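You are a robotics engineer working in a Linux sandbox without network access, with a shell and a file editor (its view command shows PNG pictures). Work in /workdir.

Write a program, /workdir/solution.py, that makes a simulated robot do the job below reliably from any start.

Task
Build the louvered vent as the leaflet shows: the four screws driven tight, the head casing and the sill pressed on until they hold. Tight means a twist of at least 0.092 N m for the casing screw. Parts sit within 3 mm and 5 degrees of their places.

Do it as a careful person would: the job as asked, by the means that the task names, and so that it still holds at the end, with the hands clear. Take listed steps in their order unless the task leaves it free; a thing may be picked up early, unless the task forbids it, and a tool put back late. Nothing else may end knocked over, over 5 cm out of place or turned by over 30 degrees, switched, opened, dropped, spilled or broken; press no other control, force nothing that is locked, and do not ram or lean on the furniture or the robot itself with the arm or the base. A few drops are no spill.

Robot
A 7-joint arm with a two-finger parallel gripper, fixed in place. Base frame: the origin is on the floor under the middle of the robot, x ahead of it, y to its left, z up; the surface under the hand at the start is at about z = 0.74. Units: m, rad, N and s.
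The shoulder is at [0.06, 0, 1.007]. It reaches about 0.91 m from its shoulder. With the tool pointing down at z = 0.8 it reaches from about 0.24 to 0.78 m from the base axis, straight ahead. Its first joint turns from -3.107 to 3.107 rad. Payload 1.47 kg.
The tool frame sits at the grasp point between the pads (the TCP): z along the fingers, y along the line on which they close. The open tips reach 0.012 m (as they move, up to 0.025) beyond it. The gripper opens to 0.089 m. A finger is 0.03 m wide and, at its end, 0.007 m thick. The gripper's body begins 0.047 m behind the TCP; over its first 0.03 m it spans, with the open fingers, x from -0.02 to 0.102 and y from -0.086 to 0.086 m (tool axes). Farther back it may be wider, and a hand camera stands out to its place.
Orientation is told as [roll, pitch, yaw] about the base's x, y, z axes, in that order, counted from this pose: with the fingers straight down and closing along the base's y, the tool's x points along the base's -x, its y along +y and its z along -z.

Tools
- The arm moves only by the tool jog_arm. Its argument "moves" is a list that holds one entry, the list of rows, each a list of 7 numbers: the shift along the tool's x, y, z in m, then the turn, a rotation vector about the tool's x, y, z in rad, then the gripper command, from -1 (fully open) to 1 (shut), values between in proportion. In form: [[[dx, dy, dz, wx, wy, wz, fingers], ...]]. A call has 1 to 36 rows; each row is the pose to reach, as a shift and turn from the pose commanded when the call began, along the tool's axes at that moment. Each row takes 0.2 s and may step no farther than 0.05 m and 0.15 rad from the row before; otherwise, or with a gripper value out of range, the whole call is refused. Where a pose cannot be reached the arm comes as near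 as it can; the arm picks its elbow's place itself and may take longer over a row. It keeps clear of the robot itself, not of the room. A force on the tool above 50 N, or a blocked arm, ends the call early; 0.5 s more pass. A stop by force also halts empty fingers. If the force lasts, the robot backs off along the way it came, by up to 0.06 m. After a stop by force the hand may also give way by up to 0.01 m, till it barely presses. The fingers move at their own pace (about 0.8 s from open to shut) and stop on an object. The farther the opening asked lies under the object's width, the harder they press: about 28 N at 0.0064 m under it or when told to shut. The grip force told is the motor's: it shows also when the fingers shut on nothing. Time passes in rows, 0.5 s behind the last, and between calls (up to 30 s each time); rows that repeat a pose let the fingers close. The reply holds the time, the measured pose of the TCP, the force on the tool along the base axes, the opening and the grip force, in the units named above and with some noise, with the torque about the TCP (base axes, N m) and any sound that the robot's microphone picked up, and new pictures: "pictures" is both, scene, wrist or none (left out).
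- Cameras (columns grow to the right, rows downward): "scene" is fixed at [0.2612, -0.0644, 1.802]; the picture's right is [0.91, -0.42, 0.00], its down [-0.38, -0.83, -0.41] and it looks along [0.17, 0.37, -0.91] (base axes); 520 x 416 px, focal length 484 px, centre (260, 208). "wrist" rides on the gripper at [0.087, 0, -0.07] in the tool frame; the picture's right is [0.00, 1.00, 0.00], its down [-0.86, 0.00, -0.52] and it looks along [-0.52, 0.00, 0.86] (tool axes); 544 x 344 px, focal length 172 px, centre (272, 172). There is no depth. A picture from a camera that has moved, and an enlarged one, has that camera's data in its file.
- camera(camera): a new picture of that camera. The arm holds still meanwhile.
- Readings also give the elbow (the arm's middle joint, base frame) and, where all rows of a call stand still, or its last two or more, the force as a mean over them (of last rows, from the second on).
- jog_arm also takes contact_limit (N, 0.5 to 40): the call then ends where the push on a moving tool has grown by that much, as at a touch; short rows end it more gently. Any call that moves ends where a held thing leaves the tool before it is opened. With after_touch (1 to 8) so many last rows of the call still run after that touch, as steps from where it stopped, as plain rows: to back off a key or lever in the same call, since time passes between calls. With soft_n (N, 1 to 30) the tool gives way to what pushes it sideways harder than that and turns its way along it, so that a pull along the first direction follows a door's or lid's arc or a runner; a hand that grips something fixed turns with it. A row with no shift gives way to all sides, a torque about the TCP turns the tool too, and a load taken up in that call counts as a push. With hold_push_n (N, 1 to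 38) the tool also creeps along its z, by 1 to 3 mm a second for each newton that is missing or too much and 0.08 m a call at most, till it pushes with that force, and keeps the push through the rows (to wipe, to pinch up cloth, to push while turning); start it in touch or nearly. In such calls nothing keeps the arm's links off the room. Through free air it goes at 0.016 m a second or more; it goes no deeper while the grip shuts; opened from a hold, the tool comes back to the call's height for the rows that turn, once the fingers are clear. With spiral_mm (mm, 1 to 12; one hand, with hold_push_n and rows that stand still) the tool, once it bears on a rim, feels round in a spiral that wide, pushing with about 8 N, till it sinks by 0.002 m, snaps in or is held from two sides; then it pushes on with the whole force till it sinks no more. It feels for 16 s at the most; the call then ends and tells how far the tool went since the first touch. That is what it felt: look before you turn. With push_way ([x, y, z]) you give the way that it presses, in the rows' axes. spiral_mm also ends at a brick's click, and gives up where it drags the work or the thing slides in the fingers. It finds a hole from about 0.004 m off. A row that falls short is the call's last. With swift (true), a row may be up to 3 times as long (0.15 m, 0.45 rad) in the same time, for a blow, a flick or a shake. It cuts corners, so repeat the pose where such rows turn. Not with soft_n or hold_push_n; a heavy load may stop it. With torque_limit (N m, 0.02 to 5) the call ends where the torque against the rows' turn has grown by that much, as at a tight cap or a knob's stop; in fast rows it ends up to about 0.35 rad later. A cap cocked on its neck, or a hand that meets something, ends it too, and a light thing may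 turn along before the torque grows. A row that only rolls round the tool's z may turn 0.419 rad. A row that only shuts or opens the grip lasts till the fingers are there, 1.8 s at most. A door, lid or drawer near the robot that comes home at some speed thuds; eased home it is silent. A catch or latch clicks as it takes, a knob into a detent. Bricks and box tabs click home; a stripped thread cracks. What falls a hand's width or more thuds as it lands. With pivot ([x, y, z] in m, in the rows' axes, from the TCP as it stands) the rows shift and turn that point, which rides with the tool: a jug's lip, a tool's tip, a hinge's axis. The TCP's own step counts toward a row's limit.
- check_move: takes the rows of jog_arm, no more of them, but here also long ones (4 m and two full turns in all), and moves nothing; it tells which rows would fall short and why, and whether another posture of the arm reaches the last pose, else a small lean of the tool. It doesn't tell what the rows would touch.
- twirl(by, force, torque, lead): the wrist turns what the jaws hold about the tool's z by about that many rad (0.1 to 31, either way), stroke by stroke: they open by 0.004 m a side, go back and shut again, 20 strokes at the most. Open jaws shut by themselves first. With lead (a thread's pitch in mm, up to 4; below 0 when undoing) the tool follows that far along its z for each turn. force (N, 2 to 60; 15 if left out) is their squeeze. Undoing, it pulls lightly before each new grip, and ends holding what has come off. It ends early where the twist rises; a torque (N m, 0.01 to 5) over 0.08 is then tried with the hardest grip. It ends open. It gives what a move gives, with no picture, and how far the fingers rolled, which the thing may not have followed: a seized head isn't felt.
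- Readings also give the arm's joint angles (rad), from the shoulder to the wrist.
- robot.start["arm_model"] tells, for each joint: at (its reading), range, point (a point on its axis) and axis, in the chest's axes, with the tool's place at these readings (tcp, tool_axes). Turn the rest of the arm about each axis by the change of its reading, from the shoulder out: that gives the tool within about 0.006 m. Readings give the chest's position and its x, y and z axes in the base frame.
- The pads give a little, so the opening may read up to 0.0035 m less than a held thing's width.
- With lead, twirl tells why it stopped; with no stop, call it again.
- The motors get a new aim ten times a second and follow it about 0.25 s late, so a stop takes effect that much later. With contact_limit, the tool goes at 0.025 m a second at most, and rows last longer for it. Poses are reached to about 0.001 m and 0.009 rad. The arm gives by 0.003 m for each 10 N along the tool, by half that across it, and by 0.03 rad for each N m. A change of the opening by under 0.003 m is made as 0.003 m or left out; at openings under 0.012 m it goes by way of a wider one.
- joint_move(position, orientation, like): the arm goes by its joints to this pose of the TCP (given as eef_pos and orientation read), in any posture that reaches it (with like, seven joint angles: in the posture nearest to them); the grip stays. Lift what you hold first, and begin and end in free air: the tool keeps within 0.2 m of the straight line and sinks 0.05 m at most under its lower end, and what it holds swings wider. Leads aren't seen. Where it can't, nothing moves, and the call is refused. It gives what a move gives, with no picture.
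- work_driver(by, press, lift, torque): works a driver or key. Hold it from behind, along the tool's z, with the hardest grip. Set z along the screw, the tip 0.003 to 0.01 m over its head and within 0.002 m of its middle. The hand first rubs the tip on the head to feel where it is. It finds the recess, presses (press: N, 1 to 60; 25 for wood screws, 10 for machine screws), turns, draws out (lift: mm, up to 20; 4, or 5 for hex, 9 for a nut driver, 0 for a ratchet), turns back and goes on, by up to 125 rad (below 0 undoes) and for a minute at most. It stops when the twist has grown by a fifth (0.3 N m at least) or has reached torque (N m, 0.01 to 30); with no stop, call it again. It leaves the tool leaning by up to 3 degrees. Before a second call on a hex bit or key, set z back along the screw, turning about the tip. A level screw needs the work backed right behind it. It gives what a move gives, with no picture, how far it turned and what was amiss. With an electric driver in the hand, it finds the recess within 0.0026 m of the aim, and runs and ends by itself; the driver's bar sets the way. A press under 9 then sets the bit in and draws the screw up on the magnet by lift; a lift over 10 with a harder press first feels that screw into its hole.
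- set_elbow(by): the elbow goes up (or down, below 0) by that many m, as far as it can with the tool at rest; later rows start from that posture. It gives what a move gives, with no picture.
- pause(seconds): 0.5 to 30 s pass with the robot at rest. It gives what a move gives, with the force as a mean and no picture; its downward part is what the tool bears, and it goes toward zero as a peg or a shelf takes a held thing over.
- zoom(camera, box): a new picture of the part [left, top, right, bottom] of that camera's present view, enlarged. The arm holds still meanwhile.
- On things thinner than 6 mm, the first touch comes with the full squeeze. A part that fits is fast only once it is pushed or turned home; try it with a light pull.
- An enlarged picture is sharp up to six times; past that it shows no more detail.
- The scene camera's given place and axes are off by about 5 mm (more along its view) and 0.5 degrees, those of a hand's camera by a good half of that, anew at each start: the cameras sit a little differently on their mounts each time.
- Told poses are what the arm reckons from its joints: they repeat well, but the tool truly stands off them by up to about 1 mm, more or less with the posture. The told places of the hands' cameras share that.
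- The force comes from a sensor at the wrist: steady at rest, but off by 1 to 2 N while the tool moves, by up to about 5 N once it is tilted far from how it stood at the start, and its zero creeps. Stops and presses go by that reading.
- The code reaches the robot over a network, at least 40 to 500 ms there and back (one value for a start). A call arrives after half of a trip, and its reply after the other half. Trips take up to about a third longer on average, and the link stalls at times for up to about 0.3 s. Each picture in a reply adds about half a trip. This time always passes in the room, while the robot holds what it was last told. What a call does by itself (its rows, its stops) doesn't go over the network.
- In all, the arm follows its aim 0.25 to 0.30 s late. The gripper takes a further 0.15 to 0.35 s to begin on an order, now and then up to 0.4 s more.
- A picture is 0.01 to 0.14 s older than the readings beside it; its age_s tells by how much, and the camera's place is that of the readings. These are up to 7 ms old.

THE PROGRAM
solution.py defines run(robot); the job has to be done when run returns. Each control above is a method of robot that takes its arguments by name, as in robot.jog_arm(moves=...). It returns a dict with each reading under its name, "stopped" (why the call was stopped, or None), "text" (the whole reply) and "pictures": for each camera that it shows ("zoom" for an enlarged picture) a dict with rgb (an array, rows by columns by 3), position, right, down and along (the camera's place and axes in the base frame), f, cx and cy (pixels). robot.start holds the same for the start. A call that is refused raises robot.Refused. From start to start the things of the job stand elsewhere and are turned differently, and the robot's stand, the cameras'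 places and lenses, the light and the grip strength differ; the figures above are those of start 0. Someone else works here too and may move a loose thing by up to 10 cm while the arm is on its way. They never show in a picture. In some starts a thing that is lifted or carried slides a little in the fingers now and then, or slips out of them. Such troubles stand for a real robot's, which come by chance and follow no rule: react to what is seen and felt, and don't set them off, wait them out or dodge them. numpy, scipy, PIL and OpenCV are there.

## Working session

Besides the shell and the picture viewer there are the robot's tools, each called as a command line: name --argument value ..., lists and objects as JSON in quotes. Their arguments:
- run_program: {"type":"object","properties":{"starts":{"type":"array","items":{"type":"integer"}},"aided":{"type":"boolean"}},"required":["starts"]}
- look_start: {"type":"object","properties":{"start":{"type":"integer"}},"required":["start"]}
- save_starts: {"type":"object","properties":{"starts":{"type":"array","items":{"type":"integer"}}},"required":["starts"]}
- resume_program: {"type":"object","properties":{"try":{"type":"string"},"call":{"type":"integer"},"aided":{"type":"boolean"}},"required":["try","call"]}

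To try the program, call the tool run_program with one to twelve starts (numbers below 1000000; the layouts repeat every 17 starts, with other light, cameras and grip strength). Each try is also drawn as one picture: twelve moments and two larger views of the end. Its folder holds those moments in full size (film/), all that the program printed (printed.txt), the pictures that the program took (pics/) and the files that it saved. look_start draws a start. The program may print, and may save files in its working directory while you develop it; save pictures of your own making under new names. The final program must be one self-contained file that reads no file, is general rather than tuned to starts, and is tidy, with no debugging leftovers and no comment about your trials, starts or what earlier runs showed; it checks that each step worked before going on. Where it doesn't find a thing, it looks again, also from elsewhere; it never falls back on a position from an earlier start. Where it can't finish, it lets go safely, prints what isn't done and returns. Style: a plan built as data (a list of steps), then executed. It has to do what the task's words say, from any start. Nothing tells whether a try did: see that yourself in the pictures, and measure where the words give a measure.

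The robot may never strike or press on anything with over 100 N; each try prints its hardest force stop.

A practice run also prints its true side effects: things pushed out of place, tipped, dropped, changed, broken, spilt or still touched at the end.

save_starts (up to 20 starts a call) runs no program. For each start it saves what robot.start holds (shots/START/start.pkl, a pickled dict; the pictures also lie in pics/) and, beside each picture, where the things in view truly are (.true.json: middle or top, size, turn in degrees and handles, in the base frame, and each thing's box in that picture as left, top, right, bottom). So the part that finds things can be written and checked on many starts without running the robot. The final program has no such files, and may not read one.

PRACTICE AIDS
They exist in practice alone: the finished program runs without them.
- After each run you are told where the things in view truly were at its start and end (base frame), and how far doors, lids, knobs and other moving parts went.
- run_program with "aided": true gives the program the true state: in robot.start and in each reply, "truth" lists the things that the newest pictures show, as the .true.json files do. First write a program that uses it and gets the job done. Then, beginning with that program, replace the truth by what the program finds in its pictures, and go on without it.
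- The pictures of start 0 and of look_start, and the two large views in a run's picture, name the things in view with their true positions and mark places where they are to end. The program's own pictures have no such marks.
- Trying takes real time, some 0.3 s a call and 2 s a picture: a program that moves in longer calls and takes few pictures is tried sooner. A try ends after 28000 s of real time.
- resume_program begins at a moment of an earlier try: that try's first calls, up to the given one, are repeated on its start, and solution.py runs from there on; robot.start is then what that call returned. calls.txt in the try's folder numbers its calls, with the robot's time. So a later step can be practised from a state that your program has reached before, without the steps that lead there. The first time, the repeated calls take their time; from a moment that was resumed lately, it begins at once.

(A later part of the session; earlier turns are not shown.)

```bash
cd /workdir/dev; wc -l p*.py; cat p5_job.py
```

```text
   336 p1_core.py
   135 p2_parts.py
   402 p3_vision.py
   410 p4_room.py
   898 p5_job.py
  2181 total


# ---------------------------------------------------------------- the job

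# Where to look for loose parts, in the frame's axes; the nearest to a part's usual side comes first.
STATIONS = np.array([(0, -190, 0), (300, -150, 0), (380, 30, 0), (-330, -100, 0)]) * MM
# The views that measure the frame: a place on it (mm), the camera's swing and slant (degrees), its distance (mm).
MEASURING_VIEWS = ((0, 0, 80, -10, 250), (-150, -40, 0, 0, 180), (-100, 0, 20, 30, 250), (0, 0, 0, 0, 170),
                   (100, 0, -20, 30, 250), (150, -40, 0, 0, 180), (0, 0, -80, -10, 250))
# For each loose part: the search's step and least score, and the picture's half width.
SEARCH = {CASING: (3 * MM, 0.35, 0.27), SILL: (3 * MM, 0.35, 0.22), HEAD: (3 * MM, 0.35, 0.22),
          SCREW: (MM, 0.24, 0.125)}
# For each bar: how high above its foot the fingertips stay, how high it may ride on its pegs till it is pressed,
# and the places along it (mm) to take it, the best first.
Bar = namedtuple("Bar", "depth rides offsets")
BARS = {CASING: Bar(MM, 2.5 * MM, (15, 25, 5, 40, 60)),
        SILL: Bar(10 * MM, 5 * MM, (10, 20, 0, 35, -15, 50, -35, 65, -50, -65)),
        HEAD: Bar(3 * MM, 5 * MM, (8, 0, 20, 35, -15, 50, -35))}
# Grips on the driver that keep its bit in the camera's view: the lean (degrees), the height and the set-back (mm).
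DRIVER_GRIPS = ((-40, 195, 0), (-30, 195, 0), (-20, 195, 0), (-50, 168, 8), (-60, 138, 5))
DOWN_GROOVE = unit((-1, 0, -1))
SCREW_LEAN = 55 * DEG
CORNER = 13 * MM
SWEEP_TILTS = ((0, 0), (15, 0), (30, 0), (40, 0), (0, 15), (0, -15), (20, 15), (20, -15))


SLAT_FLIPS = [Pose(SLAT.middle, turn(np.pi * axis)) @ Pose(-SLAT.middle) for axis in (0 * Z, Z, X, Y)]
SLAT_LYING = Pose((0, SLAT.height / 2, SLAT.width / 2), turn(X * np.pi / 2))
Grip = namedtuple("Grip", "cost hand held gap width")
Grip.__doc__ = """A way to take a slat: the tool's pose in its axes before and after the jaws shut, and their openings."""


def usual_grips():
    """The ways to take a slat from the rack."""
    for (rank, lean), offset, level in product(enumerate((-20, 20, -10, 10, -30, 30, 40, 50)), (0, 25), (32, 38, 45)):
        hand = grasp((-offset * MM, 0, level * MM), (lean < 0) * np.pi, lean * DEG, SLAT.width)
        yield Grip(0.03 * rank + offset / 100 + (level - 32) / 25, hand, hand, SLAT.width + 9 * MM, SLAT.width)


def odd_grips():
    """The ways to take a slat that lies anyhow: by its edges, or by its faces, which the jaws may have to turn."""
    for offset, yaw, lean in product((0, 20, -20, 38, -38, 54, -54), (0, np.pi), (0, 20, -20, 40, -40, 60, -60)):
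        cost, edge = abs(offset) / 200 + abs(lean) / 200, -CORNER * np.sign(lean)
        for level, roll in product((34, 44), (0, 20, -20, 40, -40)):
            point = np.array([offset, 0, level - abs(lean) / 6]) * MM
            held, pinch = grasp(point, yaw, lean * DEG, SLAT.width, edge), Pose((0, 0, (level + 58) / 2 * MM))
            hand = pinch @ Pose(R=turn(X * roll * DEG)) @ pinch.inv() @ held
            yield Grip(cost + (level - 34) / 50 + abs(roll) / 80, hand, held, (16 + abs(roll) / 2) * MM, SLAT.width)
        for depth, roll in product((-4, 1), (0, 15, -15)):
            width, point = SLAT.height * np.cos(roll * DEG), np.array([offset, 0, depth - abs(roll) / 2]) * MM
            hand = SLAT_LYING.inv() @ grasp(point, yaw, lean * DEG, width, edge, roll * DEG)
            yield Grip(0.3 + cost + depth / 40 + abs(lean) / 200 + abs(roll) / 50, hand, hand, width + 9 * MM, width)


class Job(Worker):
    def __init__(self, robot):
        super().__init__(robot)
        self.tries = 0
        self.frame = self.rack = self.driver = self.driver_yaw = None
        self.sightings = []
        self.slots, self.grooves = list(range(9)), [*range(1, 9), 0]
        self.target = self.unpushed = None
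        self.holes, self.heads = {}, {}
        self.groove_offsets = round_about((0, 0.4), product((0, 2.5, -2.5, 5, -5), (0.4, 1.9, -1.1, 3.4)))

    # ---- getting to know the place

    def find_frame(self):
        scene = camera_of(self.arm.robot.start["pictures"]["scene"])
        model = self.arm.model
        yaw = model.outward(scene.p + scene.z * (TABLE - scene.p[2]) / scene.z[2])
        yaw += (0, 0.35, -0.35, 0.8, -0.8)[self.tries % 5]
        spot = self.on_table(model.shoulder) + 0.48 * heading(yaw)
        self.look_down(spot, 0.455, yaw, 8 * DEG)
        score, frame = self.eye.whole().search(FRAME.faces, spot, 0.5, 4 * MM)[0]
        if score < 0.3:
            raise Trouble("the frame is not in view")
        if frame.y @ (frame.p - model.shoulder) < 0:
            frame = frame @ Pose(R=turn(Z * np.pi))
        self.frame, self.sightings = frame, []
        self.look_down(frame @ (FRAME_HEIGHT * Z), 0.38)
        if self.sight_holes(14 * MM) < 3:
            raise Trouble("what looked like the frame has no screw holes")
        self.settle_frame()

    def sight_holes(self, reach):
        """Note where the frame's screw holes show from here. Tells how many did."""
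        count = len(self.sightings)
        for hole in SCREW_HOLES - HOLE_SHADE * Z:
            view = self.eye.look(self.frame @ hole)
            pixel = view.hole(self.frame @ hole, 4.2 * MM, reach) if view.shows(self.frame @ hole) else None
            if pixel is not None:
                self.sightings.append((view, hole, pixel))
        return len(self.sightings) - count

    def settle_frame(self):
        self.frame, miss = self.eye.calibrate(self.sightings, self.frame)
        self.table = self.frame.p[2]
        self.room.put("table", self.frame, (-2000, 2000, -2000, 2000, -500, 0))
        self.room.put("frame", self.frame, *FRAME_BOXES)
        self.room.put("leaflet", self.frame @ Pose((0, 98 * MM, 0), turn(-26.8 * DEG * X)), (-400, 190, 0, 60, 0, 300))
        self.room.put("leaflet's foot", self.frame, (-400, 190, 98, 500, 0, 10))
        return miss

    def find_driver(self):
        """Find the electric driver by the cross on its top, and the stand by the hand driver beside it."""
        spots = [self.frame @ (u * MM, v * MM, 0) for u, v in ((280, 100), (300, -50), (430, 100), (150, 150))]
        for spot in ([self.on_table(self.driver.p)] if self.driver else []) + spots:
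            for _ in range(2):
                self.look_down(spot + 0.227 * Z, 0.26, slant=20 * DEG)
                view = self.eye.look(spot + 0.227 * Z, 0.14)
                score, pose = view.search(DRIVER.faces, spot, 0.14, MM)[0]
                if score < 0.26:
                    break
                pose += DRIVER_FOOT * Z
                pose, share = self.eye.look(pose @ DRIVER.corners).fit(DRIVER, pose, STANDING, 4 * MM)
                if share > 0.6:
                    self.driver = pose
                    return self.place_stand(view)
                spot = self.on_table(pose.p)
        raise Trouble("the electric driver was not found")

    def place_stand(self, view):
        foot = self.on_table(self.driver.p)
        score, other = view.search(HAND_DRIVER_FACES, foot, 0.1, MM)[0]
        beside = other.p - foot
        if score > 0.3 and 0.06 < np.linalg.norm(beside) < 0.11:
            stand = Pose(foot, axes_from(Z, beside))
            self.room.put("stand", stand, (-55, 139, -35, 35, 0, 70))
            self.room.put("hand driver", other, (-18, 18, -18, 18, 0, 198))
        else:
            self.room.put("stand", Pose(foot, self.frame.R), (-55, 139, -90, 90, 0, 70))
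            self.room.put("hand driver", Pose(foot, self.frame.R), (45, 100, -70, 70, 0, 198))
        self.room.put("driver", self.driver, DRIVER_BOX)
        self.room.drop("unseen")

    def calibrate(self):
        """Learn how the camera truly sits from the frame's screw holes, seen from several sides."""
        yaw = self.arm.model.outward(self.frame.p)
        for u, v, swing, slant, distance in MEASURING_VIEWS:
            target = self.frame @ (u * MM, v * MM, FRAME_HEIGHT)
            self.look_down(target, distance * MM, yaw + swing * DEG, slant * DEG)
            self.sight_holes(10 * MM)
            miss = self.settle_frame()
        if len(self.sightings) < 16 or miss > 0.5 * MM:
            raise Trouble("the frame's holes could not be measured")

    def relocate_frame(self):
        """Measure the frame anew: it has some play in its fence."""
        self.sightings = []
        self.look_down(self.frame @ (FRAME_HEIGHT * Z), 0.24 + 0.04 * self.tries)
        if self.sight_holes(5 * MM) < 3:
            raise Trouble("the frame's holes are not in view")
        frame, miss = self.eye.locate(self.sightings, self.frame)
        note('   LOCATE',self.frame.local(frame.p)*1000,(frame.yaw-self.frame.yaw)/DEG,miss*1000)
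        if miss > MM:
            raise Trouble("the frame's holes could not be measured")
        self.frame = frame

    def find_rack(self):
        for station in np.roll(STATIONS, 1 - self.tries, 0)[:2]:
            spot = self.frame @ station
            self.look_down(spot, 0.42)
            score, pose = self.eye.look(spot, 0.26).search(RACK.faces, spot, 0.2, 3 * MM)[0]
            if score < 0.25:
                continue
            self.look_down(pose.p + 0.06 * Z, 0.3)
            view = self.eye.look(pose @ RACK.corners, 0.03)
            pose = view.search(RACK.faces, pose.p, 0.16, 2 * MM)[0][1]
            pose, share = view.fit(RACK, pose, FLAT, 6 * MM)
            if share > 0.3:
                self.rack = pose
                self.room.put("rack", pose, *RACK_BOXES)
                for slot in self.slots:
                    self.room.put(f"slat {slot}", self.slot_pose(slot), SLAT.box)
                return
        raise Trouble("the rack of slats was not found")

    # ---- loose parts

    def sight(self, part, spot, count):
        """Likely poses of a part on the free table round a spot, from where the camera is."""
        step, least, span = SEARCH[part]
        found = self.eye.look(spot, span).search(part.faces, spot, span, step, count, max(part.width, 0.03))
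        return [pose for score, pose in found
                if score > least and self.room.clearance(pose.p + 3 * MM * Z, skip=["table", "litter"]) > 0]

    def spots_for(self, part):
        """Places where a part was seen: earlier, and then in a survey of the table."""
        leads = self.leads[part]
        if part in self.astray:
            leads.insert(0, self.astray.pop(part))
        while leads:
            yield leads.pop(0)
        for station in STATIONS if part is CASING else np.roll(STATIONS, -1, 0):
            spot = self.frame @ station
            self.look_down(spot, 0.45)
            tiles = [(u, v, 0) for u in (-0.11, 0.11) for v in (-0.06, 0.1)] if part is SCREW else [(0, 0, 0)]
            for tile in tiles:
                for pose in self.sight(part, spot + self.frame.R @ tile, 4 if part is SCREW else 2):
                    if all(np.linalg.norm(pose.p - lead) > 0.02 for lead in leads):
                        leads.append(pose.p)
            while leads:
                yield leads.pop(0)

    def find(self, part):
        """The pose of a loose part. What lies round it is noted in self.ground."""
        self.ground = None
        for spot in self.spots_for(part):
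            self.look_down(spot, 0.33)
            for pose in sorted(self.sight(part, spot, 3), key=lambda pose: np.linalg.norm(pose.p - spot) > 0.03):
                view = self.eye.look(pose @ part.corners, 0.01 + part.length / 40)
                fits = [view.fit(part, way, FLAT, 4 * MM + part.length / 40) for way in (pose, pose @ part.end_for_end)]
                pose, share = max(fits, key=lambda fit: fit[1])
                if share > (0.5 if self.tries < 2 else 0.3):
                    known = self.room.low_boxes() + [pose @ corners for _, corners in part.pieces]
                    self.ground = Ground(self.eye.look(pose.p, Ground.SPAN), pose.p, known)
                    return pose
        raise Trouble(f"no {part.name} was found")

    def approach(self, part, pose, grip, gap):
        """Hover over a grip and look once more. Gives the part's pose and the grip as they are now."""
        self.leads[part].insert(0, self.on_table(pose.p))
        self.arm.set_gap(gap)
        self.travel(grip + 0.045 * Z)
        view = self.eye.look(pose @ part.corners)
        view.depth = self.room.depths(view, ("frame", "rack", "stand"))
        now, share = view.fit(part, pose, FLAT, 3 * MM)
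        if share < 0.3:
            self.tried.append(grip)
            raise Trouble(f"the {part.name} is no longer seen where it was")
        return now, now @ pose.inv() @ grip

    def best_seat(self, part, hold, places):
        """The best of some poses for a held part, which may be rolled a little for the arm's sake; or None."""
        options = [(abs(roll) * 4, place @ Pose(R=turn(X * roll)))
                   for place in places for roll in np.array([0, 3, -3, 5, -5, 8, -8]) * DEG]
        return best_of(options, lambda pose: self.merit(pose @ hold.inv(), part.width + 0.012, ["frame"]))

    def bar_grip(self, part, pose, places):
        """The best grip and opening for taking a casing or the sill across its width, or None."""
        def merit(option):
            worth = self.untried(option[0]) and self.merit(*option, ["table"])
            seat = worth > 0 and self.best_seat(part, option[0].inv() @ pose, places)
            return worth * (0.5 + 0.5 * self.merit(seat @ pose.inv() @ option[0], option[1], ["frame"])) if seat else 0

        bar, options = BARS[part], []
        for (rank, offset), side, (lean, high), slack in product(
                enumerate(bar.offsets), (1, -1), ((0, 0), (0, 4 * MM), (0.3, 0.3 * CORNER)), (0.016, 0.008)):
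            grip = grasp(pose @ (side * offset * MM, 0, bar.depth + high), pose.yaw + (side < 0) * np.pi,
                         lean, part.width)
            options.append((0.1 * rank + 70 * high + 20 * (0.016 - slack), (grip, part.width + slack)))
        return best_of(options, merit)

    def take_bar(self, part, places):
        """Take a casing or the sill; one that leaves the fingers no room is first slid aside."""
        for _ in range(3):
            pose = self.find(part)
            choice = self.bar_grip(part, pose, places)
            if choice:
                self.pinch_bar(part, pose, *choice)
                return self.rise(0.06)
            self.slide_bar(part, pose, places)
        raise Trouble(f"the {part.name} does not come to lie where it can be taken")

    def slide_bar(self, part, pose, places):
        """Pinch a bar wherever the fingers have room, and slide it over the table to where it can be taken."""
        gap, body = part.width + 7 * MM, pose @ part.grid(6 * MM)
        options = [(abs(share) + 60 * high, grasp(pose @ (share * part.length, 0, high), pose.yaw + side, 0, part.width))
                   for share in np.linspace(-0.45, 0.45, 11) for side in (0, np.pi)
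< truncated lines 278-605 >
...its head, or None."""
        def merit(pose):
            worth = self.room_to_lie(pose)
            if worth > 0:
                worth = min(worth, self.merit(pose @ hold.inv(), gap, ["table"]))
            return min(worth, 2 * self.head_merit(pose) - 1.1) if worth > 0 else worth

        middle, options = self.on_table(self.ground.middle), []
        for dx, dy, yaw in product(*[np.linspace(-0.12, 0.12, 9)] * 2, np.arange(-6, 6) * np.pi / 6):
            pose = Pose.flat(*(middle + (dx, dy, 0)), held.yaw + yaw)
            options.append((3 * np.hypot(dx, dy) + abs(yaw) / 20, pose))
        return best_of(options, merit)

    def shift_screw(self, pose, grip, gap, skew):
        """Take a screw as it lies and lay it down better: close by, or else in front of the frame."""
        held, here = Pose(pose.p, turn(Z * skew) @ pose.R), self.ground
        bed = self.bed_for_screw(held, grip.inv() @ held, gap)
        if bed is None:
            front = self.frame @ (STATIONS[0] + 0.1 * X)
            self.look_down(front, 0.33)
            self.ground = Ground(self.eye.look(front, Ground.SPAN), front, self.room.low_boxes())
            bed = self.bed_for_screw(held, grip.inv() @ held, gap)
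        if bed is None:
            self.ground = here
            return self.sweep_screw(pose)
        there, self.ground = self.ground, here
        self.pinch_screw(pose, grip, gap, 6 * MM, skew)
        self.ground = there
        self.lay_down(bed, min(gap, self.grip_gap + 0.008))
        self.leads[SCREW].insert(0, bed.p)

    def sweeps(self, pose):
        """Ways to push a screw with an edge of the shut fingers: (cost, (the tool's first pose, its shift))."""
        tips, hand = upright(rectangle(-15, 15, -7, 7), finger_reach(0) / MM), hand_spheres(0)
        middle, body = self.on_table(pose @ SCREW.middle), pose @ SCREW.corners[::3]
        for swing, side, (tilt, roll), aside in product(range(24), range(4), SWEEP_TILTS, (0, 0.5, -0.5, 1, -1)):
            way = heading(self.frame.yaw + swing * 15 * DEG)
            left = np.cross(Z, way)
            R = turn((tilt * left + roll * way) * DEG) @ axes_from(-Z, turn(Z * side * np.pi / 2) @ way)
            corners = tips @ R.T
            span = ((body - middle) @ left * np.sign(aside)).max() + np.ptp(corners @ left) / 2 - 4 * MM
            through = Pose(middle + aside * span * left - corners.mean(0) * (1, 1, 0) - corners[:, 2].min() * Z, R)
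            backs = np.arange(-10, 60, 2) * MM
            spheres = through @ hand[hand[:, 2] > 0, :3] - backs[:, None, None] * way
            apart = (np.linalg.norm(spheres[:, :, None] - body, axis=-1) - hand[hand[:, 2] > 0, 3:]).min((1, 2))
            if apart.min() < -2 * MM:
                back = backs[apart < 2 * MM].max() + 2 * MM
                for far in (0.12, 0.08, 0.05, 0.03):
                    gain = far * way @ unit(self.frame @ STATIONS[0] - middle)
                    cost = (tilt + abs(roll)) / 100 + 0.6 * abs(aside) + 0.3 * (side % 2 == 0) + 0.3 * (far < 0.04)
                    yield cost - 5 * gain * (1 - abs(aside)), (through - back * way, far * way)

    def sweep_screw(self, pose):
        """Push a screw to where it has more room, if possible toward the front of the frame."""
        def merit(option):
            start, shift = option
            worth = self.untried(start) and self.room_to_lie(pose + shift)
            for share in np.linspace(0, 1, 7):
                if worth > 0:
                    worth = min(worth, self.merit(start + share * shift, MM, ["table"], 6 * MM))
            return worth

        start, shift = self.choose(self.sweeps(pose), "take or shift the screw", merit)
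        note("   SWEEP", self.frame.R.T @ shift * 1000, self.frame.R.T @ start.z, merit((start, shift)))
        self.tried.append(start)
        self.arm.set_gap(0)
        self.travel(start + 0.015 * Z)
        self.feel(start - 3 * MM * Z, 2, 2 * MM)
        self.arm.move(self.arm.aim + MM * Z)
        self.feel(self.arm.aim + shift, 5)
        self.leads[SCREW].insert(0, self.on_table(self.arm.tool @ (finger_reach(0) * Z) + 0.02 * unit(shift)))
        self.rise(0.03)

    def stand_screw(self, screw):
        if self.part is not SCREW:
            self.take_screw()
        hole = self.holes[screw]

        def tool_for(upright):
            return upright @ (self.hold @ SCREW_TIP).inv()

        options = [(abs(swing) / 10, Pose(hole, axes_from(heading(self.arm.model.outward(hole) + swing), -Z)))
                   for swing in np.arange(-6, 6) * np.pi / 6]
        upright = self.choose(options, "stand the screw", lambda pose: self.merit(tool_for(pose), 0.02, ["frame"]))
        self.travel(tool_for(upright) + 0.025 * Z)
        grid = sorted(((a, b) for a in range(-3, 4) for b in range(-1, 2)), key=lambda ab: np.hypot(ab[0], 1.7 * ab[1]))
        for along, across in grid:
            goal = tool_for(upright) + 1.2 * MM * (along * upright.z + across * upright.y)
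            self.glide(goal + 4 * MM * Z)
            if self.feel(goal - 7 * MM * Z, 2.5, MM) < 3 * MM:
                break
            self.glide(self.arm.aim + (goal.p[2] + 4 * MM - self.arm.aim.p[2]) * Z)
        else:
            self.rise(0.03)
            raise Trouble("the screw does not go into its hole")
        self.let_go(0.02)
        self.glide(self.arm.aim - 0.04 * self.arm.aim.z)
        self.room.put(f"screw {screw}", Pose(hole), (-5, 5, -5, 5, 0, 16))
        self.look_down(hole + SCREW_STANDS * Z, 0.2)
        head, share = self.eye.look(hole + SCREW_STANDS * Z).fit(STANDING_HEAD, Pose(hole), (2 * MM, 2 * MM, 0, 0, 0, 0), 2 * MM)
        if share < 0.6:
            self.room.drop(f"screw {screw}")
            raise Trouble("the screw does not stand in its hole")
        self.heads[screw] = head.p

    def take_driver(self):
        self.find_driver()
        options = []
        for side, skew, (lean, height, back) in product(range(4), (0, 5, -5, 10, -10, 15, -15), DRIVER_GRIPS):
            yaw = self.driver.yaw + (90 * side + skew) * DEG
            grip = Pose(self.driver @ (height * MM * Z) + back * MM * heading(yaw), grasp(Z, yaw, lean * DEG, 0).R)
            options.append((abs(skew) / 20 + abs(lean + 40) / 60, grip))
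        grip = self.choose(options, "take the driver", lambda grip: self.untried(grip) and min(
            self.merit(grip + rise * Z, 0.07, ["driver"]) for rise in (0, 0.09)))
        self.arm.set_gap(0.07)
        self.travel(grip - 0.08 * grip.z)
        pose, share = self.eye.look(self.driver @ DRIVER.corners).fit(DRIVER, self.driver, STANDING, 4 * MM)
        if share < 0.5 or np.linalg.norm(pose @ DRIVER.middle - self.driver @ DRIVER.middle) > 7 * MM:
            self.tried.append(grip)
            raise Trouble("the driver is no longer seen where it was")
        hold = grip.inv() @ Pose(self.driver.p, axes_from(Z, grip.x))
        if self.feel(grip) > 4 * MM or not self.shut_on(DRIVER, hold, 45 * MM, 7 * MM):
            self.glide(grip - 0.08 * grip.z)
            raise Trouble("the fingers missed the driver")
        self.driver_yaw = (grip @ hold).yaw
        self.room.drop("driver")
        self.glide(self.arm.aim + 0.09 * Z, step=0.01)

    def hover_driver(self, points, yaws, skip):
        """Bring the held driver upright over the first of some points. Gives its pose with the tip at that point."""
        def merit(yaw):
            goals = [Pose.flat(*point, yaw) @ self.hold.inv() for point in points]
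            worth = min(self.merit(goal, skip=skip) for goal in goals)
            return worth * self.nearness(goals[0]) if worth > 0 else worth

        pose = Pose.flat(*points[0], self.choose(yaws, "bring the driver there", merit))
        self.travel(pose @ self.hold.inv() + 0.045 * Z)
        return pose

    def measure_bit(self, pose):
        """Learn where the bit's tip is: its height by a light touch on a casing, the rest from a picture."""
        self.gauge(pose)
        driver = self.arm.tool @ self.hold
        view = self.eye.look(driver.p, 0.02)
        tip, score = view.point(BIT_SIDE, driver.p, (7, 7, 12, 25)[self.tries % 4] * MM)
        note("   BIT", score, driver.local(tip) * 1000, self.hold.inv().p * 1000, view.shows(tip))
        if score > 0.47 and view.shows(tip):
            pivot = driver @ (self.hold.inv().p * Z)
            self.hold = self.arm.tool.inv() @ Pose(tip, axes_from(pivot - tip, driver.x))
        self.rise(0.025)

    def run_driver(self):
        """Press the driver down, which runs it, till its clutch clicks or it sinks no more. Tells which."""
        untwisted, still = self.arm.moment[2], 0
        self.arm.sounds.clear()
        for push in (8, 10, 10, 10, 10, 12, 12, 12):
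            height = self.arm.tool.p[2]
            self.arm.bear_down(push, 9)
            still = still + 1 if height - self.arm.tool.p[2] < 0.5 * MM else 0
            if self.arm.heard("click") or still == 3:
                break
        tight, tip = self.arm.heard("click"), Pose(self.arm.aim @ self.hold.p)
        self.arm.move(self.arm.aim + 3 * MM * Z)
        for _ in range(8):
            twist = self.arm.moment[2] - untwisted
            if abs(twist) < 0.05:
                break
            self.arm.move(tip @ Pose(R=turn(Z * np.clip(twist / 18, -0.02, 0.02))) @ tip.inv() @ self.arm.aim)
        self.arm.ease_off(0.03, step=0.005)
        self.check_hold()
        return tight

    def drive_screw(self, screw):
        if self.part is not DRIVER:
            self.take_driver()
        head = self.heads[screw]
        beside = head - np.sign(SCREW_HOLES[screw, 0]) * (0.045 + 0.005 * self.tries) * self.frame.x
        yaws = [(abs(np.sin(swing)) / 8, self.frame.yaw + swing) for swing in np.arange(24) * np.pi / 12]
        pose = self.hover_driver([beside, head], yaws, ["frame", f"screw {screw}"])
        self.measure_bit(pose)
        for offset in ring(2.2 * MM, 4 if self.tries else 0):
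            goal = Pose(head + offset, pose.R) @ self.hold.inv()
            self.glide(goal + (SCREW_STANDS + 8 * MM) * Z)
            touch = self.feel(goal + 4 * MM * Z, 3, 2.5 * MM) + 4 * MM
            note("drive", offset, touch)
            if (touch > 6 * MM or self.tries > 1) and self.run_driver():
                return self.room.drop(f"screw {screw}")
            self.glide(goal + (SCREW_STANDS + 8 * MM) * Z)
        raise Trouble("the screw is not tight")

    def return_driver(self):
        mouth = self.on_table(self.driver.p) + STAND_HEIGHT * Z
        yaws = [(abs(swing), self.driver_yaw + swing) for swing in np.arange(-2, 3) * 6 * DEG]
        pose = self.hover_driver([mouth], yaws, ["stand"])
        goal = pose @ self.hold.inv()
        for offset in ring((2.5 + 2.5 * (self.tries % 3)) * MM, 6 + 4 * (self.tries % 3)):
            self.glide(goal + offset + 0.03 * Z)
            short = self.feel(goal + offset - (STAND_HEIGHT - DRIVER_FOOT + 3 * MM) * Z, 3)
            note("return", short)
            if short < 0.04:
                break
            self.glide(goal + offset + 0.03 * Z)
        else:
            raise Trouble("the driver does not go into its stand")
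        self.let_go(0.07)
        self.glide(self.arm.aim - 0.08 * self.arm.aim.z)
        self.room.put("driver", self.driver, DRIVER_BOX)

    # ---- the sill and the head casing

    def fit_sill(self):
        places = [self.frame @ Pose.flat(-0.156, 0, FRAME_HEIGHT, yaw) for yaw in (np.pi / 2, -np.pi / 2)]
        if self.part is not SILL:
            self.take_bar(SILL, places)
        self.seat(places)
        self.room.put("sill", self.frame, (-168, -144, -98, 98, 50, 78))

    def fit_head(self):
        places = [self.frame @ Pose.flat(0.1644, 0, FRAME_HEIGHT, -np.pi / 2)]
        if self.part is not HEAD:
            self.take_bar(HEAD, places)
        self.seat(places)
        self.room.put("head casing", self.frame, (144, 185, -98, 98, 50, 81))

    def press(self, part, u):
        """Press a part that sits on its pegs till it snaps home."""
        top = self.frame @ (u * MM, 0, FRAME_HEIGHT + part.height)
        options = [(abs(swing) / 10, grasp(top, self.frame.yaw + np.pi / 2 + swing, 0, 0)) for swing in np.arange(-3, 4) * np.pi / 6]
        goal = self.choose(options, f"press the {part.name}", lambda pose: self.merit(pose, MM, ["frame", part.name]))
        self.arm.set_gap(0)
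        self.travel(goal + 0.01 * Z)
        high = self.feel(goal - 4 * MM * Z, step=2 * MM) - 4 * MM
        for push in (24, 28, 32, 36):
            self.arm.bear_down(push, 4)
            if self.arm.heard("snap"):
                break
        note("press", high, push)
        self.arm.ease_off(0.04)
        if not self.arm.heard("snap"):
            raise Trouble(f"the {part.name} did not snap home")

    def stand_clear(self):
        self.look_down(self.frame.p, 0.42)
        self.eye.look(self.frame @ FRAME.corners, 0.03)

    def recover(self):
        """Ease off whatever the hand touches, and note whether it still holds its part."""
        self.arm.move(self.arm.aim + 0.02 * Z, contact_limit=10)
        try:
            self.check_hold()
        except Trouble as trouble:
            print(trouble)


TRIES = 8
PLAN = [
    ("find the frame", Job.find_frame),
    ("find the drivers", Job.find_driver),
    ("measure the frame", Job.calibrate),
    ("find the slats", Job.find_rack),
    *[(f"slat {slat}", Job.fit_slat) for slat in (1, 2)],
    ("measure the frame again", Job.relocate_frame),
    *[(f"slat {slat}", Job.fit_slat) for slat in range(3, 10)],
    ("measure the frame once more", Job.relocate_frame),
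    ("far side casing", Job.fit_casing, 74),
    ("check the far side casing", Job.check_casing, 74),
    ("near side casing", Job.fit_casing, -74),
    ("check the near side casing", Job.check_casing, -74),
    *[(f"stand screw {screw + 1}", Job.stand_screw, screw) for screw in range(4)],
    *[(f"drive screw {screw + 1}", Job.drive_screw, screw) for screw in range(4)],
    ("put the driver back", Job.return_driver),
    ("set the sill on", Job.fit_sill),
    ("press the sill", Job.press, SILL, -156),
    ("set the head casing on", Job.fit_head),
    ("press the head casing", Job.press, HEAD, 156),
    ("stand clear", Job.stand_clear),
]


def carry_out(job, step):
    """Do one step of the plan, trying again where it fails. Tells whether it was done."""
    what, action, *arguments = step
    job.tried.clear()
    for job.tries in range(TRIES):
        job.ground = None
        try:
            action(job, *arguments)
            return True
        except (Trouble, job.arm.robot.Refused) as trouble:
            print(f"{what}: {trouble}")
            job.recover()
    return False


def run(robot):
    job = Job(robot)
    for index, step in enumerate(PLAN):
        if not carry_out(job, step):
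            print("Not done:", PLAN[index][0], "and the steps after it")
            return
    print("The vent is built.")
```

```bash
cd /workdir/dev; cat p4_room.py
```

```text
# ---------------------------------------------------------------- the hand in the room

TABLE = 0.74
LITTER = 31
SLIDE = 22 * MM
RISES = (0, 0.075, 0.1, 0.125, 0.15, 0.18, 0.21, 0.25, 0.3, 0.36, 0.44)
FLAT = (20 * MM, 20 * MM, 0, 0, 0, 0.3)
ANYHOW = (3 * MM, 3 * MM, 3 * MM, 0.1, 0.1, 0.1)
STANDING = (5 * MM, 5 * MM, MM, 0.02, 0.02, 0.2)


class Ground:
    """What lies on the table round a point, from a picture taken above it.

    known: the corners of convex things that are left out of it.
    """

    SPAN = 0.16

    def __init__(self, view, middle, known=()):
        self.middle, self.eye = middle + 3 * MM * Z, view.camera.p
        table = view.flatten(view.likeness("table"), self.middle, self.SPAN, MM)[0]
        free = np.uint8(cv2.medianBlur(table, 3) > 0.2)
        self.table = cv2.morphologyEx(free, cv2.MORPH_OPEN, np.ones((5, 5), np.uint8))
        for corners in known:
            hull = cv2.convexHull(np.int32(self._cells(self._shadows(corners)[0]) + 0.5))
            cv2.fillConvexPoly(free, hull, 1)
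            cv2.polylines(free, [hull], True, 1, thickness=4)
        self.open = cv2.distanceTransform(cv2.medianBlur(free, 9), cv2.DIST_L2, 5) * MM
        if self.table.any():
            cv2.fillConvexPoly(self.table, cv2.convexHull(cv2.findNonZero(self.table)), 1)
            free |= 1 - cv2.erode(self.table, np.ones((5, 5), np.uint8))
        self.distance = cv2.distanceTransform(free, cv2.DIST_L2, 5) * MM

    def _shadows(self, points):
        """Where on the table some points show in the picture, and how much enlarged."""
        scale = (self.eye[2] - self.middle[2]) / np.maximum(self.eye[2] - points[:, 2], MM)
        return self.eye + (points - self.eye) * scale[:, None], scale

    def _cells(self, points):
        return (points - self.middle)[:, :2] / MM + int(self.SPAN / MM)

    def bears(self, points):
        return View.sample(self.table, self._cells(points)[None]).all()

    def shows_empty(self, points, radii):
        """Which spheres the camera has seen through, down to the table or to a known thing."""
        shadows, scale = self._shadows(points)
        return View.sample(self.open, self._cells(shadows)[None])[0] > (radii + 3 * MM) * scale

    def clearance(self, points, radii):
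        beside = View.sample(self.distance, self._cells(points)[None])[0]
        above = np.maximum(0, points[:, 2] - self.middle[2] + (3 - LITTER) * MM)
        return (np.hypot(beside, above) - radii).min()


class Room:
    """The table and the things on it, as boxes: x, y and z limits (mm) in the axes of a pose."""

    def __init__(self):
        self.things = {}
        self.put("robot", Pose(), (-100, 110, -100, 100, 0, 1080))
        for name, top in (("table", 0), ("litter", LITTER), ("unseen", 270)):
            self.put(name, Pose(TABLE * Z), (-2000, 2000, -2000, 2000, -500, top))

    def put(self, name, pose, *boxes):
        low, high = np.reshape(boxes, (-1, 1, 3, 2)).transpose(3, 0, 1, 2) * MM
        self.things[name] = (pose, (low + high) / 2, (high - low) / 2)

    def drop(self, name):
        self.things.pop(name, None)

    @contextmanager
    def having(self, name, pose, *boxes):
        """Count a thing in for a while."""
        self.put(name, pose, *boxes)
        try:
            yield
        finally:
            self.drop(name)

    def low_boxes(self):
        """The corners of each box that stands less than a hand high on the table."""
        signs = np.array([(x, y, z) for x in (-1, 1) for y in (-1, 1) for z in (-1, 1)])
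        boxes = [pose @ (middle + signs * half) for pose, middles, halves in self.things.values()
                 for middle, half in zip(middles, halves)]
        return [corners for corners in boxes if np.abs(corners[:, 2] - TABLE).max() < 0.1]

    def depths(self, view, names):
        """For each pixel of a view, the depth of the nearest of the things whose names begin in some ways."""
        depth = np.full(view.depth.shape, 9.0, np.float32)
        rays = view.ray(np.dstack(np.indices(depth.shape)[::-1]))
        for name, (pose, middles, halves) in self.things.items():
            if name.startswith(names) and not name.startswith(("litter", "robot", "leaflet")):
                slopes = np.float32(1 / (rays @ pose.R + 1e-9)).transpose(2, 0, 1).copy()
                for middle, half in zip(np.float32(middles - pose.local(view.camera.p)), np.float32(halves)):
                    reach, spread = middle[0, :, None, None] * slopes, half[0, :, None, None] * np.abs(slopes)
                    near, far = (reach - spread).max(0), (reach + spread).min(0)
                    depth = np.where((0 < near) & (near < far), np.minimum(depth, near), depth)
        return depth

    def distances(self, points, skip=(), only=""):
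        """How far some points are from the things. skip and only hold beginnings of their names."""
        least = np.full(len(points), np.inf)
        for name, (pose, middles, halves) in self.things.items():
            if name.startswith(only) and not name.startswith(tuple(skip)):
                out = np.abs(pose.local(points) - middles) - halves
                apart = np.linalg.norm(np.maximum(out, 0), axis=-1) + np.minimum(out.max(-1), 0)
                least = np.minimum(least, apart.min(0))
        return least

    def clearance(self, points, radii=0, skip=(), only=""):
        return (self.distances(np.atleast_2d(points), skip, only) - radii).min()


def best_of(options, merit):
    """From (cost, option) pairs, the option with the most merit for its cost; None if none has any."""
    best, most = None, -np.inf
    for cost, option in sorted(options, key=lambda pair: pair[0]):
        if 1 - cost <= most:
            break
        worth = merit(option)
        if worth > 0 and worth - cost > most:
            best, most = option, worth - cost
    return best


def round_about(middle, offsets):
    """Offsets (mm) at which to try a fit, the nearest to a middle first."""
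    return sorted(offsets, key=lambda offset: np.linalg.norm(np.subtract(offset, middle)))


def ring(radius, count):
    """No offset, and then some level ones round it."""
    return [np.zeros(3), *(radius * heading(2 * np.pi * k / count) for k in range(count))]


class Worker:
    """Moves, looks, takes and lets go. hold is the pose of the held part in the tool's axes."""

    def __init__(self, robot):
        self.arm = Arm(robot)
        self.eye = Eye(self.arm)
        self.room = Room()
        self.table = TABLE
        self.leads = defaultdict(list)
        self.part = self.hold = self.grip_gap = self.ground = None
        self.astray, self.tried = {}, []

    def on_table(self, point):
        return np.r_[point[:2], self.table]

    def _spheres(self, pose, q, gap):
        """The hand, the held part, and the outer forearm wherever the arm may choose to put its elbow."""
        _, shoulder, _, elbow, _, wrist, _ = self.arm.model.forward(q)[1]
        elbows = [wrist + turn(unit(wrist - shoulder) * swing) @ (elbow - wrist) for swing in (-0.6, 0, 0.6)]
        hand, forearm = hand_spheres(gap), np.vstack([np.linspace(wrist, end, 7)[:5] for end in elbows])
        forearm = forearm[np.linalg.norm((forearm - shoulder)[:, :2], axis=1) > 0.2]
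        load = self.hold @ self.part.bulk if self.part else np.empty((0, 3))
        return (np.r_[pose @ hand[:, :3], forearm, pose @ load],
                np.r_[hand[:, 3], np.full(len(forearm), 0.06), np.zeros(len(load))])

    def room_for(self, points, radii, skip=()):
        """The room that some spheres leave to the known things, and to the small ones on the table."""
        if self.ground is None or "litter" in skip:
            return self.room.clearance(points, radii, skip), np.inf
        unseen = ~self.ground.shows_empty(points, radii)
        things = min(self.room.clearance(points, radii, ["litter", "leaflet", *skip]),
                     self.room.clearance(points, np.where(unseen, radii, -1), only="leaflet"))
        return things, self.ground.clearance(points, radii)

    def clearance(self, pose, q=None):
        q = self.arm.model.posture(pose) if q is None else q
        return -1.0 if q is None else min(self.room_for(*self._spheres(pose, q, self.arm.gap)))

    def merit(self, pose, gap=None, skip=(), margin=0.01):
        """1 for a pose that is easy to reach and well clear of things, 0 or less for one that won't do."""
        q = self.arm.model.posture(pose) if pose.z[2] < -0.3 else None
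        ease = self.arm.model.ease(q)
        if ease <= 0:
            return -1.0
        things, litter = self.room_for(*self._spheres(pose, q, gap or self.arm.gap), skip)
        return min(1.0, ease / 0.35, things / margin, litter / (3 * MM))

    def nearness(self, goal, start=None):
        """1 if the joints need not turn on the way to a pose, and the less the more they do."""
        q = self.arm.q if start is None else self.arm.model.posture(start)
        return np.exp(-np.abs(self.arm.model.posture(goal) - q).sum() / 20)

    def choose(self, options, what, merit=None):
        choice = best_of(options, merit or self.merit)
        if choice is None:
            raise Trouble(f"no way to {what}")
        return choice

    def untried(self, grip):
        """Whether a grip is unlike those that have failed in this step."""
        return not any(np.all(np.less(grip.gap_to(tried), (0.012, 0.3))) for tried in self.tried)

    def glide(self, *poses, **options):
        try:
            self.arm.glide(poses, **options)
        finally:
            self.check_hold()

    def travel(self, goal):
        """Go to a pose through free air. An empty hand stops on the way if the arm's posture has drifted."""
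        way = self._way_to(goal)
        if self.part:
            return self.glide(*way, goal)
        self.glide(*way)
        for _ in range(5):
            postures = self.arm.unwinding()
            if not len(postures):
                break
            if min(self.clearance(self.arm.model.forward(q)[0], q) for q in postures) > 0.025:
                self.arm.unwind()
                break
            higher = self.arm.raised(self.arm.aim, self.arm.aim.p[2] + 0.06)
            if min(self.merit(higher), self.merit(higher.toward(self.arm.aim, 0.5))) <= 0:
                break
            self.glide(higher)
        if max(self.arm.aim.gap_to(goal)) > 2 * MM:
            self.glide(*self._way_to(goal), goal)

    def _way_to(self, goal):
        """A safe way to a place above a pose: a direct one, else by way of a place high up before the robot."""
        start, model = self.arm.aim, self.arm.model
        if self.clearance(goal) < 0:
            raise Trouble("there is no room for the hand")
        for margin in (SLIDE if self.part else 15 * MM, 8 * MM):
            way = self._direct_way(start, goal, margin)
            if way:
                return way
            hub = self.on_table(model.shoulder) + 0.42 * heading(model.outward((start.p + goal.p) / 2)) + 0.36 * Z
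            for stop in (Pose(hub, start.R), Pose(hub, goal.R), Pose(hub, start.toward(goal, 0.5).R)):
                if self.merit(stop) > 0.3:
                    legs = self._direct_way(start, stop, margin), self._direct_way(stop, goal, margin)
                    if all(legs):
                        return [*legs[0], stop, *legs[1]]
        raise Trouble("no free way for the arm")

    def _direct_way(self, start, goal, margin):
        """The lowest way from above one pose to above another that keeps a margin, or None."""
        ends = self.clearance(start), self.clearance(goal)
        need = np.clip(min(ends) - 2 * MM, 3 * MM, margin)
        for level, rise in product((True, False) if self.part else (False,), RISES):
            for way in self.arm.routes(start, goal, self.table + rise, level):
                legs = (start.toward(way[0], 0.5), goal.toward(way[-1], 0.5))
                if (all(self.clearance(pose) >= need for pose in way)
                        and all(self.clearance(leg) > min(need, end - MM) for leg, end in zip(legs, ends))):
                    return way
        return None

    def look_down(self, target, distance, yaw=None, slant=0.0):
        """Bring the camera over a target, as near as can be to the way asked."""
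        yaw = self.arm.model.outward(target) if yaw is None else yaw
        options = [(abs(swing) / 3 + abs(tip) + 2 * more, self.eye.aimed(target, yaw + swing, slant + tip, distance + more))
                   for swing in (0, 0.4, -0.4, 0.8, -0.8, 1.4, -1.4) for tip in (0, 0.15, -0.15, 0.3, 0.5)
                   for more in (0, 0.06, 0.12)]
        self.travel(self.choose(options, "look there"))

    def feel(self, goal, limit=4, step=0.045):
        """Move till the hand meets something. Tells how far short of the goal it ended."""
        way = unit(goal.p - self.arm.aim.p)
        self.arm.move(goal, step=step, contact_limit=limit)
        self.check_hold()
        return (goal.p - self.arm.tool.p) @ way

    def shut_on(self, part, hold, width, leeway):
        """Shut the fingers, and tell whether they hold something of about a width."""
        before = self.arm.gap
        if abs(self.arm.set_gap(0) - width) < leeway:
            self.part, self.hold, self.grip_gap = part, hold, self.arm.gap
            return True
        self.arm.set_gap(before)
        return False

    def check_hold(self):
        if self.part and self.arm.gap < min(0.4 * self.grip_gap, self.grip_gap - 2 * MM):
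            lost, self.part = self.part, None
            self.astray[lost] = self.on_table(self.arm.tool @ self.hold @ lost.middle)
            raise Trouble(f"the {lost.name} slipped out of the fingers")

    def decoys(self, points, alike):
        """Which points lie in known things that look like a part, or where the leaflet may show a picture of it."""
        printed = (self.room.things["leaflet"][0].local(points)[:, 1] > 0) & (points[:, 2] > self.table + 0.02)
        return printed | (self.room.distances(points, only=alike) < MM)

    def survey(self, part, spot, alike, guesses):
        """Look at a spot from four sides for a part that lies anyhow. Gives its pose, or None."""
        outward, views = self.arm.model.outward(spot), []
        self.ground = None
        self.arm.set_gap(0.085)
        for swing, slant in ((0, 35), (80, 35), (-80, 35), (0, 0)):
            self.look_down(spot + 0.03 * Z, 0.3, outward + swing * DEG, slant * DEG)
            views.append(self.eye.look(spot + 0.03 * Z, 0.085 + part.half[0]))
        lookout = Lookout(views, part, self.room, alike)
        pose, score = lookout.find(spot, 0.15, lambda points: self.decoys(points, alike), guesses)
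        pose, share = fit_outline(views, part, pose, ANYHOW, 4 * MM)
        note("   SURVEY", part.name, score, share, self.frame.local(pose @ part.middle) * 1000, self.frame.R.T @ pose.R)
        LOG.append(dict(kind="fallen", n=Proxy.n, part=part.name, pose=PP(pose), spot=spot, state=flat_state(self)))
        if score < 0.25:
            return None
        known = self.room.low_boxes() + [pose @ corners for _, corners in part.pieces]
        self.ground = Ground(views[-1], spot, known)
        return pose

    def find_astray(self, part, alike, guesses=()):
        """The pose of a part that was dropped. If it is not where it fell, the places round about are searched."""
        for offset in ring(0.18, 6):
            spot = self.astray[part] + offset
            for _ in range(3):
                pose = self.survey(part, spot, alike, guesses)
                if pose is None:
                    break
                spot, before = self.on_table(pose @ part.middle), spot
                if np.linalg.norm(spot - before) < 0.075:
                    self.astray[part] = spot
                    return pose
        raise Trouble(f"the {part.name} was not found again")

    def room_to_take(self, grip, gap):
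        """The merit of a grip that the hand reaches along its fingers."""
        worth = 1.0
        for back in (0, 0.015, 0.04):
            if worth > 0:
                worth = min(worth, self.merit(grip - back * grip.z, gap, margin=1.5 * MM))
        return worth

    def draw_out(self, unloaded):
        """Lift the held part clear of what it lies among: first along its own plane, then up. A snag is not forced."""
        start, hand = self.arm.aim, hand_spheres(self.arm.gap)
        pose = start @ self.hold
        points = np.r_[pose @ self.part.grid(7 * MM), start @ hand[:, :3]]
        radii = np.r_[np.zeros(len(points) - len(hand)), hand[:, 3]]
        ways = [pose.R @ unit(way) for way in product((-1, 0, 1), [0], (-1, 0, 1)) if any(way)]

        def rubbing(shift):
            steps = np.r_[np.linspace(0, shift, 2 + int(np.linalg.norm(shift) / 0.006)), shift + np.outer(np.arange(1, 13) * 5 * MM, Z)]
            apart = self.room.distances((points + steps[:, None]).reshape(-1, 3), ["litter", "leaflet"])
            return np.maximum(0, radii - apart.reshape(len(steps), -1)).sum() + np.linalg.norm(shift) / 2

        shifts = [3 * MM * Z] + [far * way for way in ways if way[2] > -0.2 for far in (0.02, 0.045, 0.075, 0.11)]
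        for shift in sorted(shifts, key=rubbing)[:4]:
            note("   draw out", self.frame.R.T @ shift * 1000, rubbing(shift), self.arm.force - unloaded)
            for goal in (start + shift, start + shift + 0.075 * Z):
                strain = max(0, (self.arm.force - unloaded) @ unit(goal.p - self.arm.aim.p))
                if self.feel(goal, 3 + strain) > 3 * MM:
                    break
            else:
                return
            self.feel(start + 0.1 * MM * Z)
        self.let_go(self.grip_gap + 9 * MM)
        self.glide(start - 0.04 * start.z)
        raise Trouble("the part is caught where it lies")

    def gauge(self, place):
        """Touch the held part down at a pose where it will rest, to learn how far it has slid in the fingers."""
        goal = place @ self.hold.inv()
        self.glide(goal + SLIDE * Z)
        slid = self.feel(goal - 4 * MM * Z, 3, 3 * MM) - 4 * MM
        self.hold = (goal + slid * Z).inv() @ place
        self.rise(4 * MM)

    def lay_down(self, pose, gap):
        """Lower the held part toward a pose till it touches, let go, and draw the fingers back."""
        goal = pose @ self.hold.inv()
        self.travel(goal + min(SLIDE, self.part.height) * Z)
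        self.feel(goal - 3 * MM * Z, 2.5, 2 * MM)
        self.let_go(gap)
        self.glide(self.arm.aim + 0.01 * Z - 0.035 * self.arm.aim.z)

    def drag(self, part, pose, normal, shifts, freedom):
        """Slide a part with the fingertips on its upper face, to where it has more freedom.

        shifts: (cost, point of the touch, shift) to choose from.
        """
        body, down = pose @ part.grid(6 * MM), -unit(normal + Z)
        least = np.minimum(self.room_for(body, 0), 0) - 2 * MM

        def merit(option):
            touch, shift = option
            if any(np.any(self.room_for(body + share * shift, 0) < least) for share in np.linspace(0.2, 1, 5)):
                return -1.0
            worth = min(self.merit(touch + share * shift, MM, margin=2 * MM) for share in (0, 0.5, 1))
            return worth > 0 and worth * freedom(shift)

        options = []
        for (cost, point, shift), turned in product(shifts, np.arange(4) * np.pi / 2):
            touch = Pose(point - (finger_reach(0) + 3 * MM) * down, axes_from(down, heading(pose.yaw + turned)))
            options.append((cost + np.linalg.norm(shift) + 0.05 * abs(np.sin(turned)), (touch, shift)))
        touch, shift = self.choose(options, f"take or shift the {part.name}", merit)
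        note("   DRAG", self.frame.R.T @ shift * 1000, merit((touch, shift)))
        self.arm.set_gap(0)
        with self.room.having("stray", pose, part.box):
            self.travel(touch - 0.03 * touch.z)
        self.feel(touch + 8 * MM * touch.z, 2, 3 * MM)
        self.arm.move(self.arm.aim + shift, step=4 * MM, hold_push_n=4, push_way=(touch.R.T @ -normal).tolist())
        self.arm.ease_off(0.04)
        self.astray[part] = self.on_table(pose @ part.middle + shift)

    def let_go(self, gap):
        self.part = None
        self.arm.set_gap(gap)

    def rise(self, height):
        self.glide(self.arm.aim + height * Z)
```

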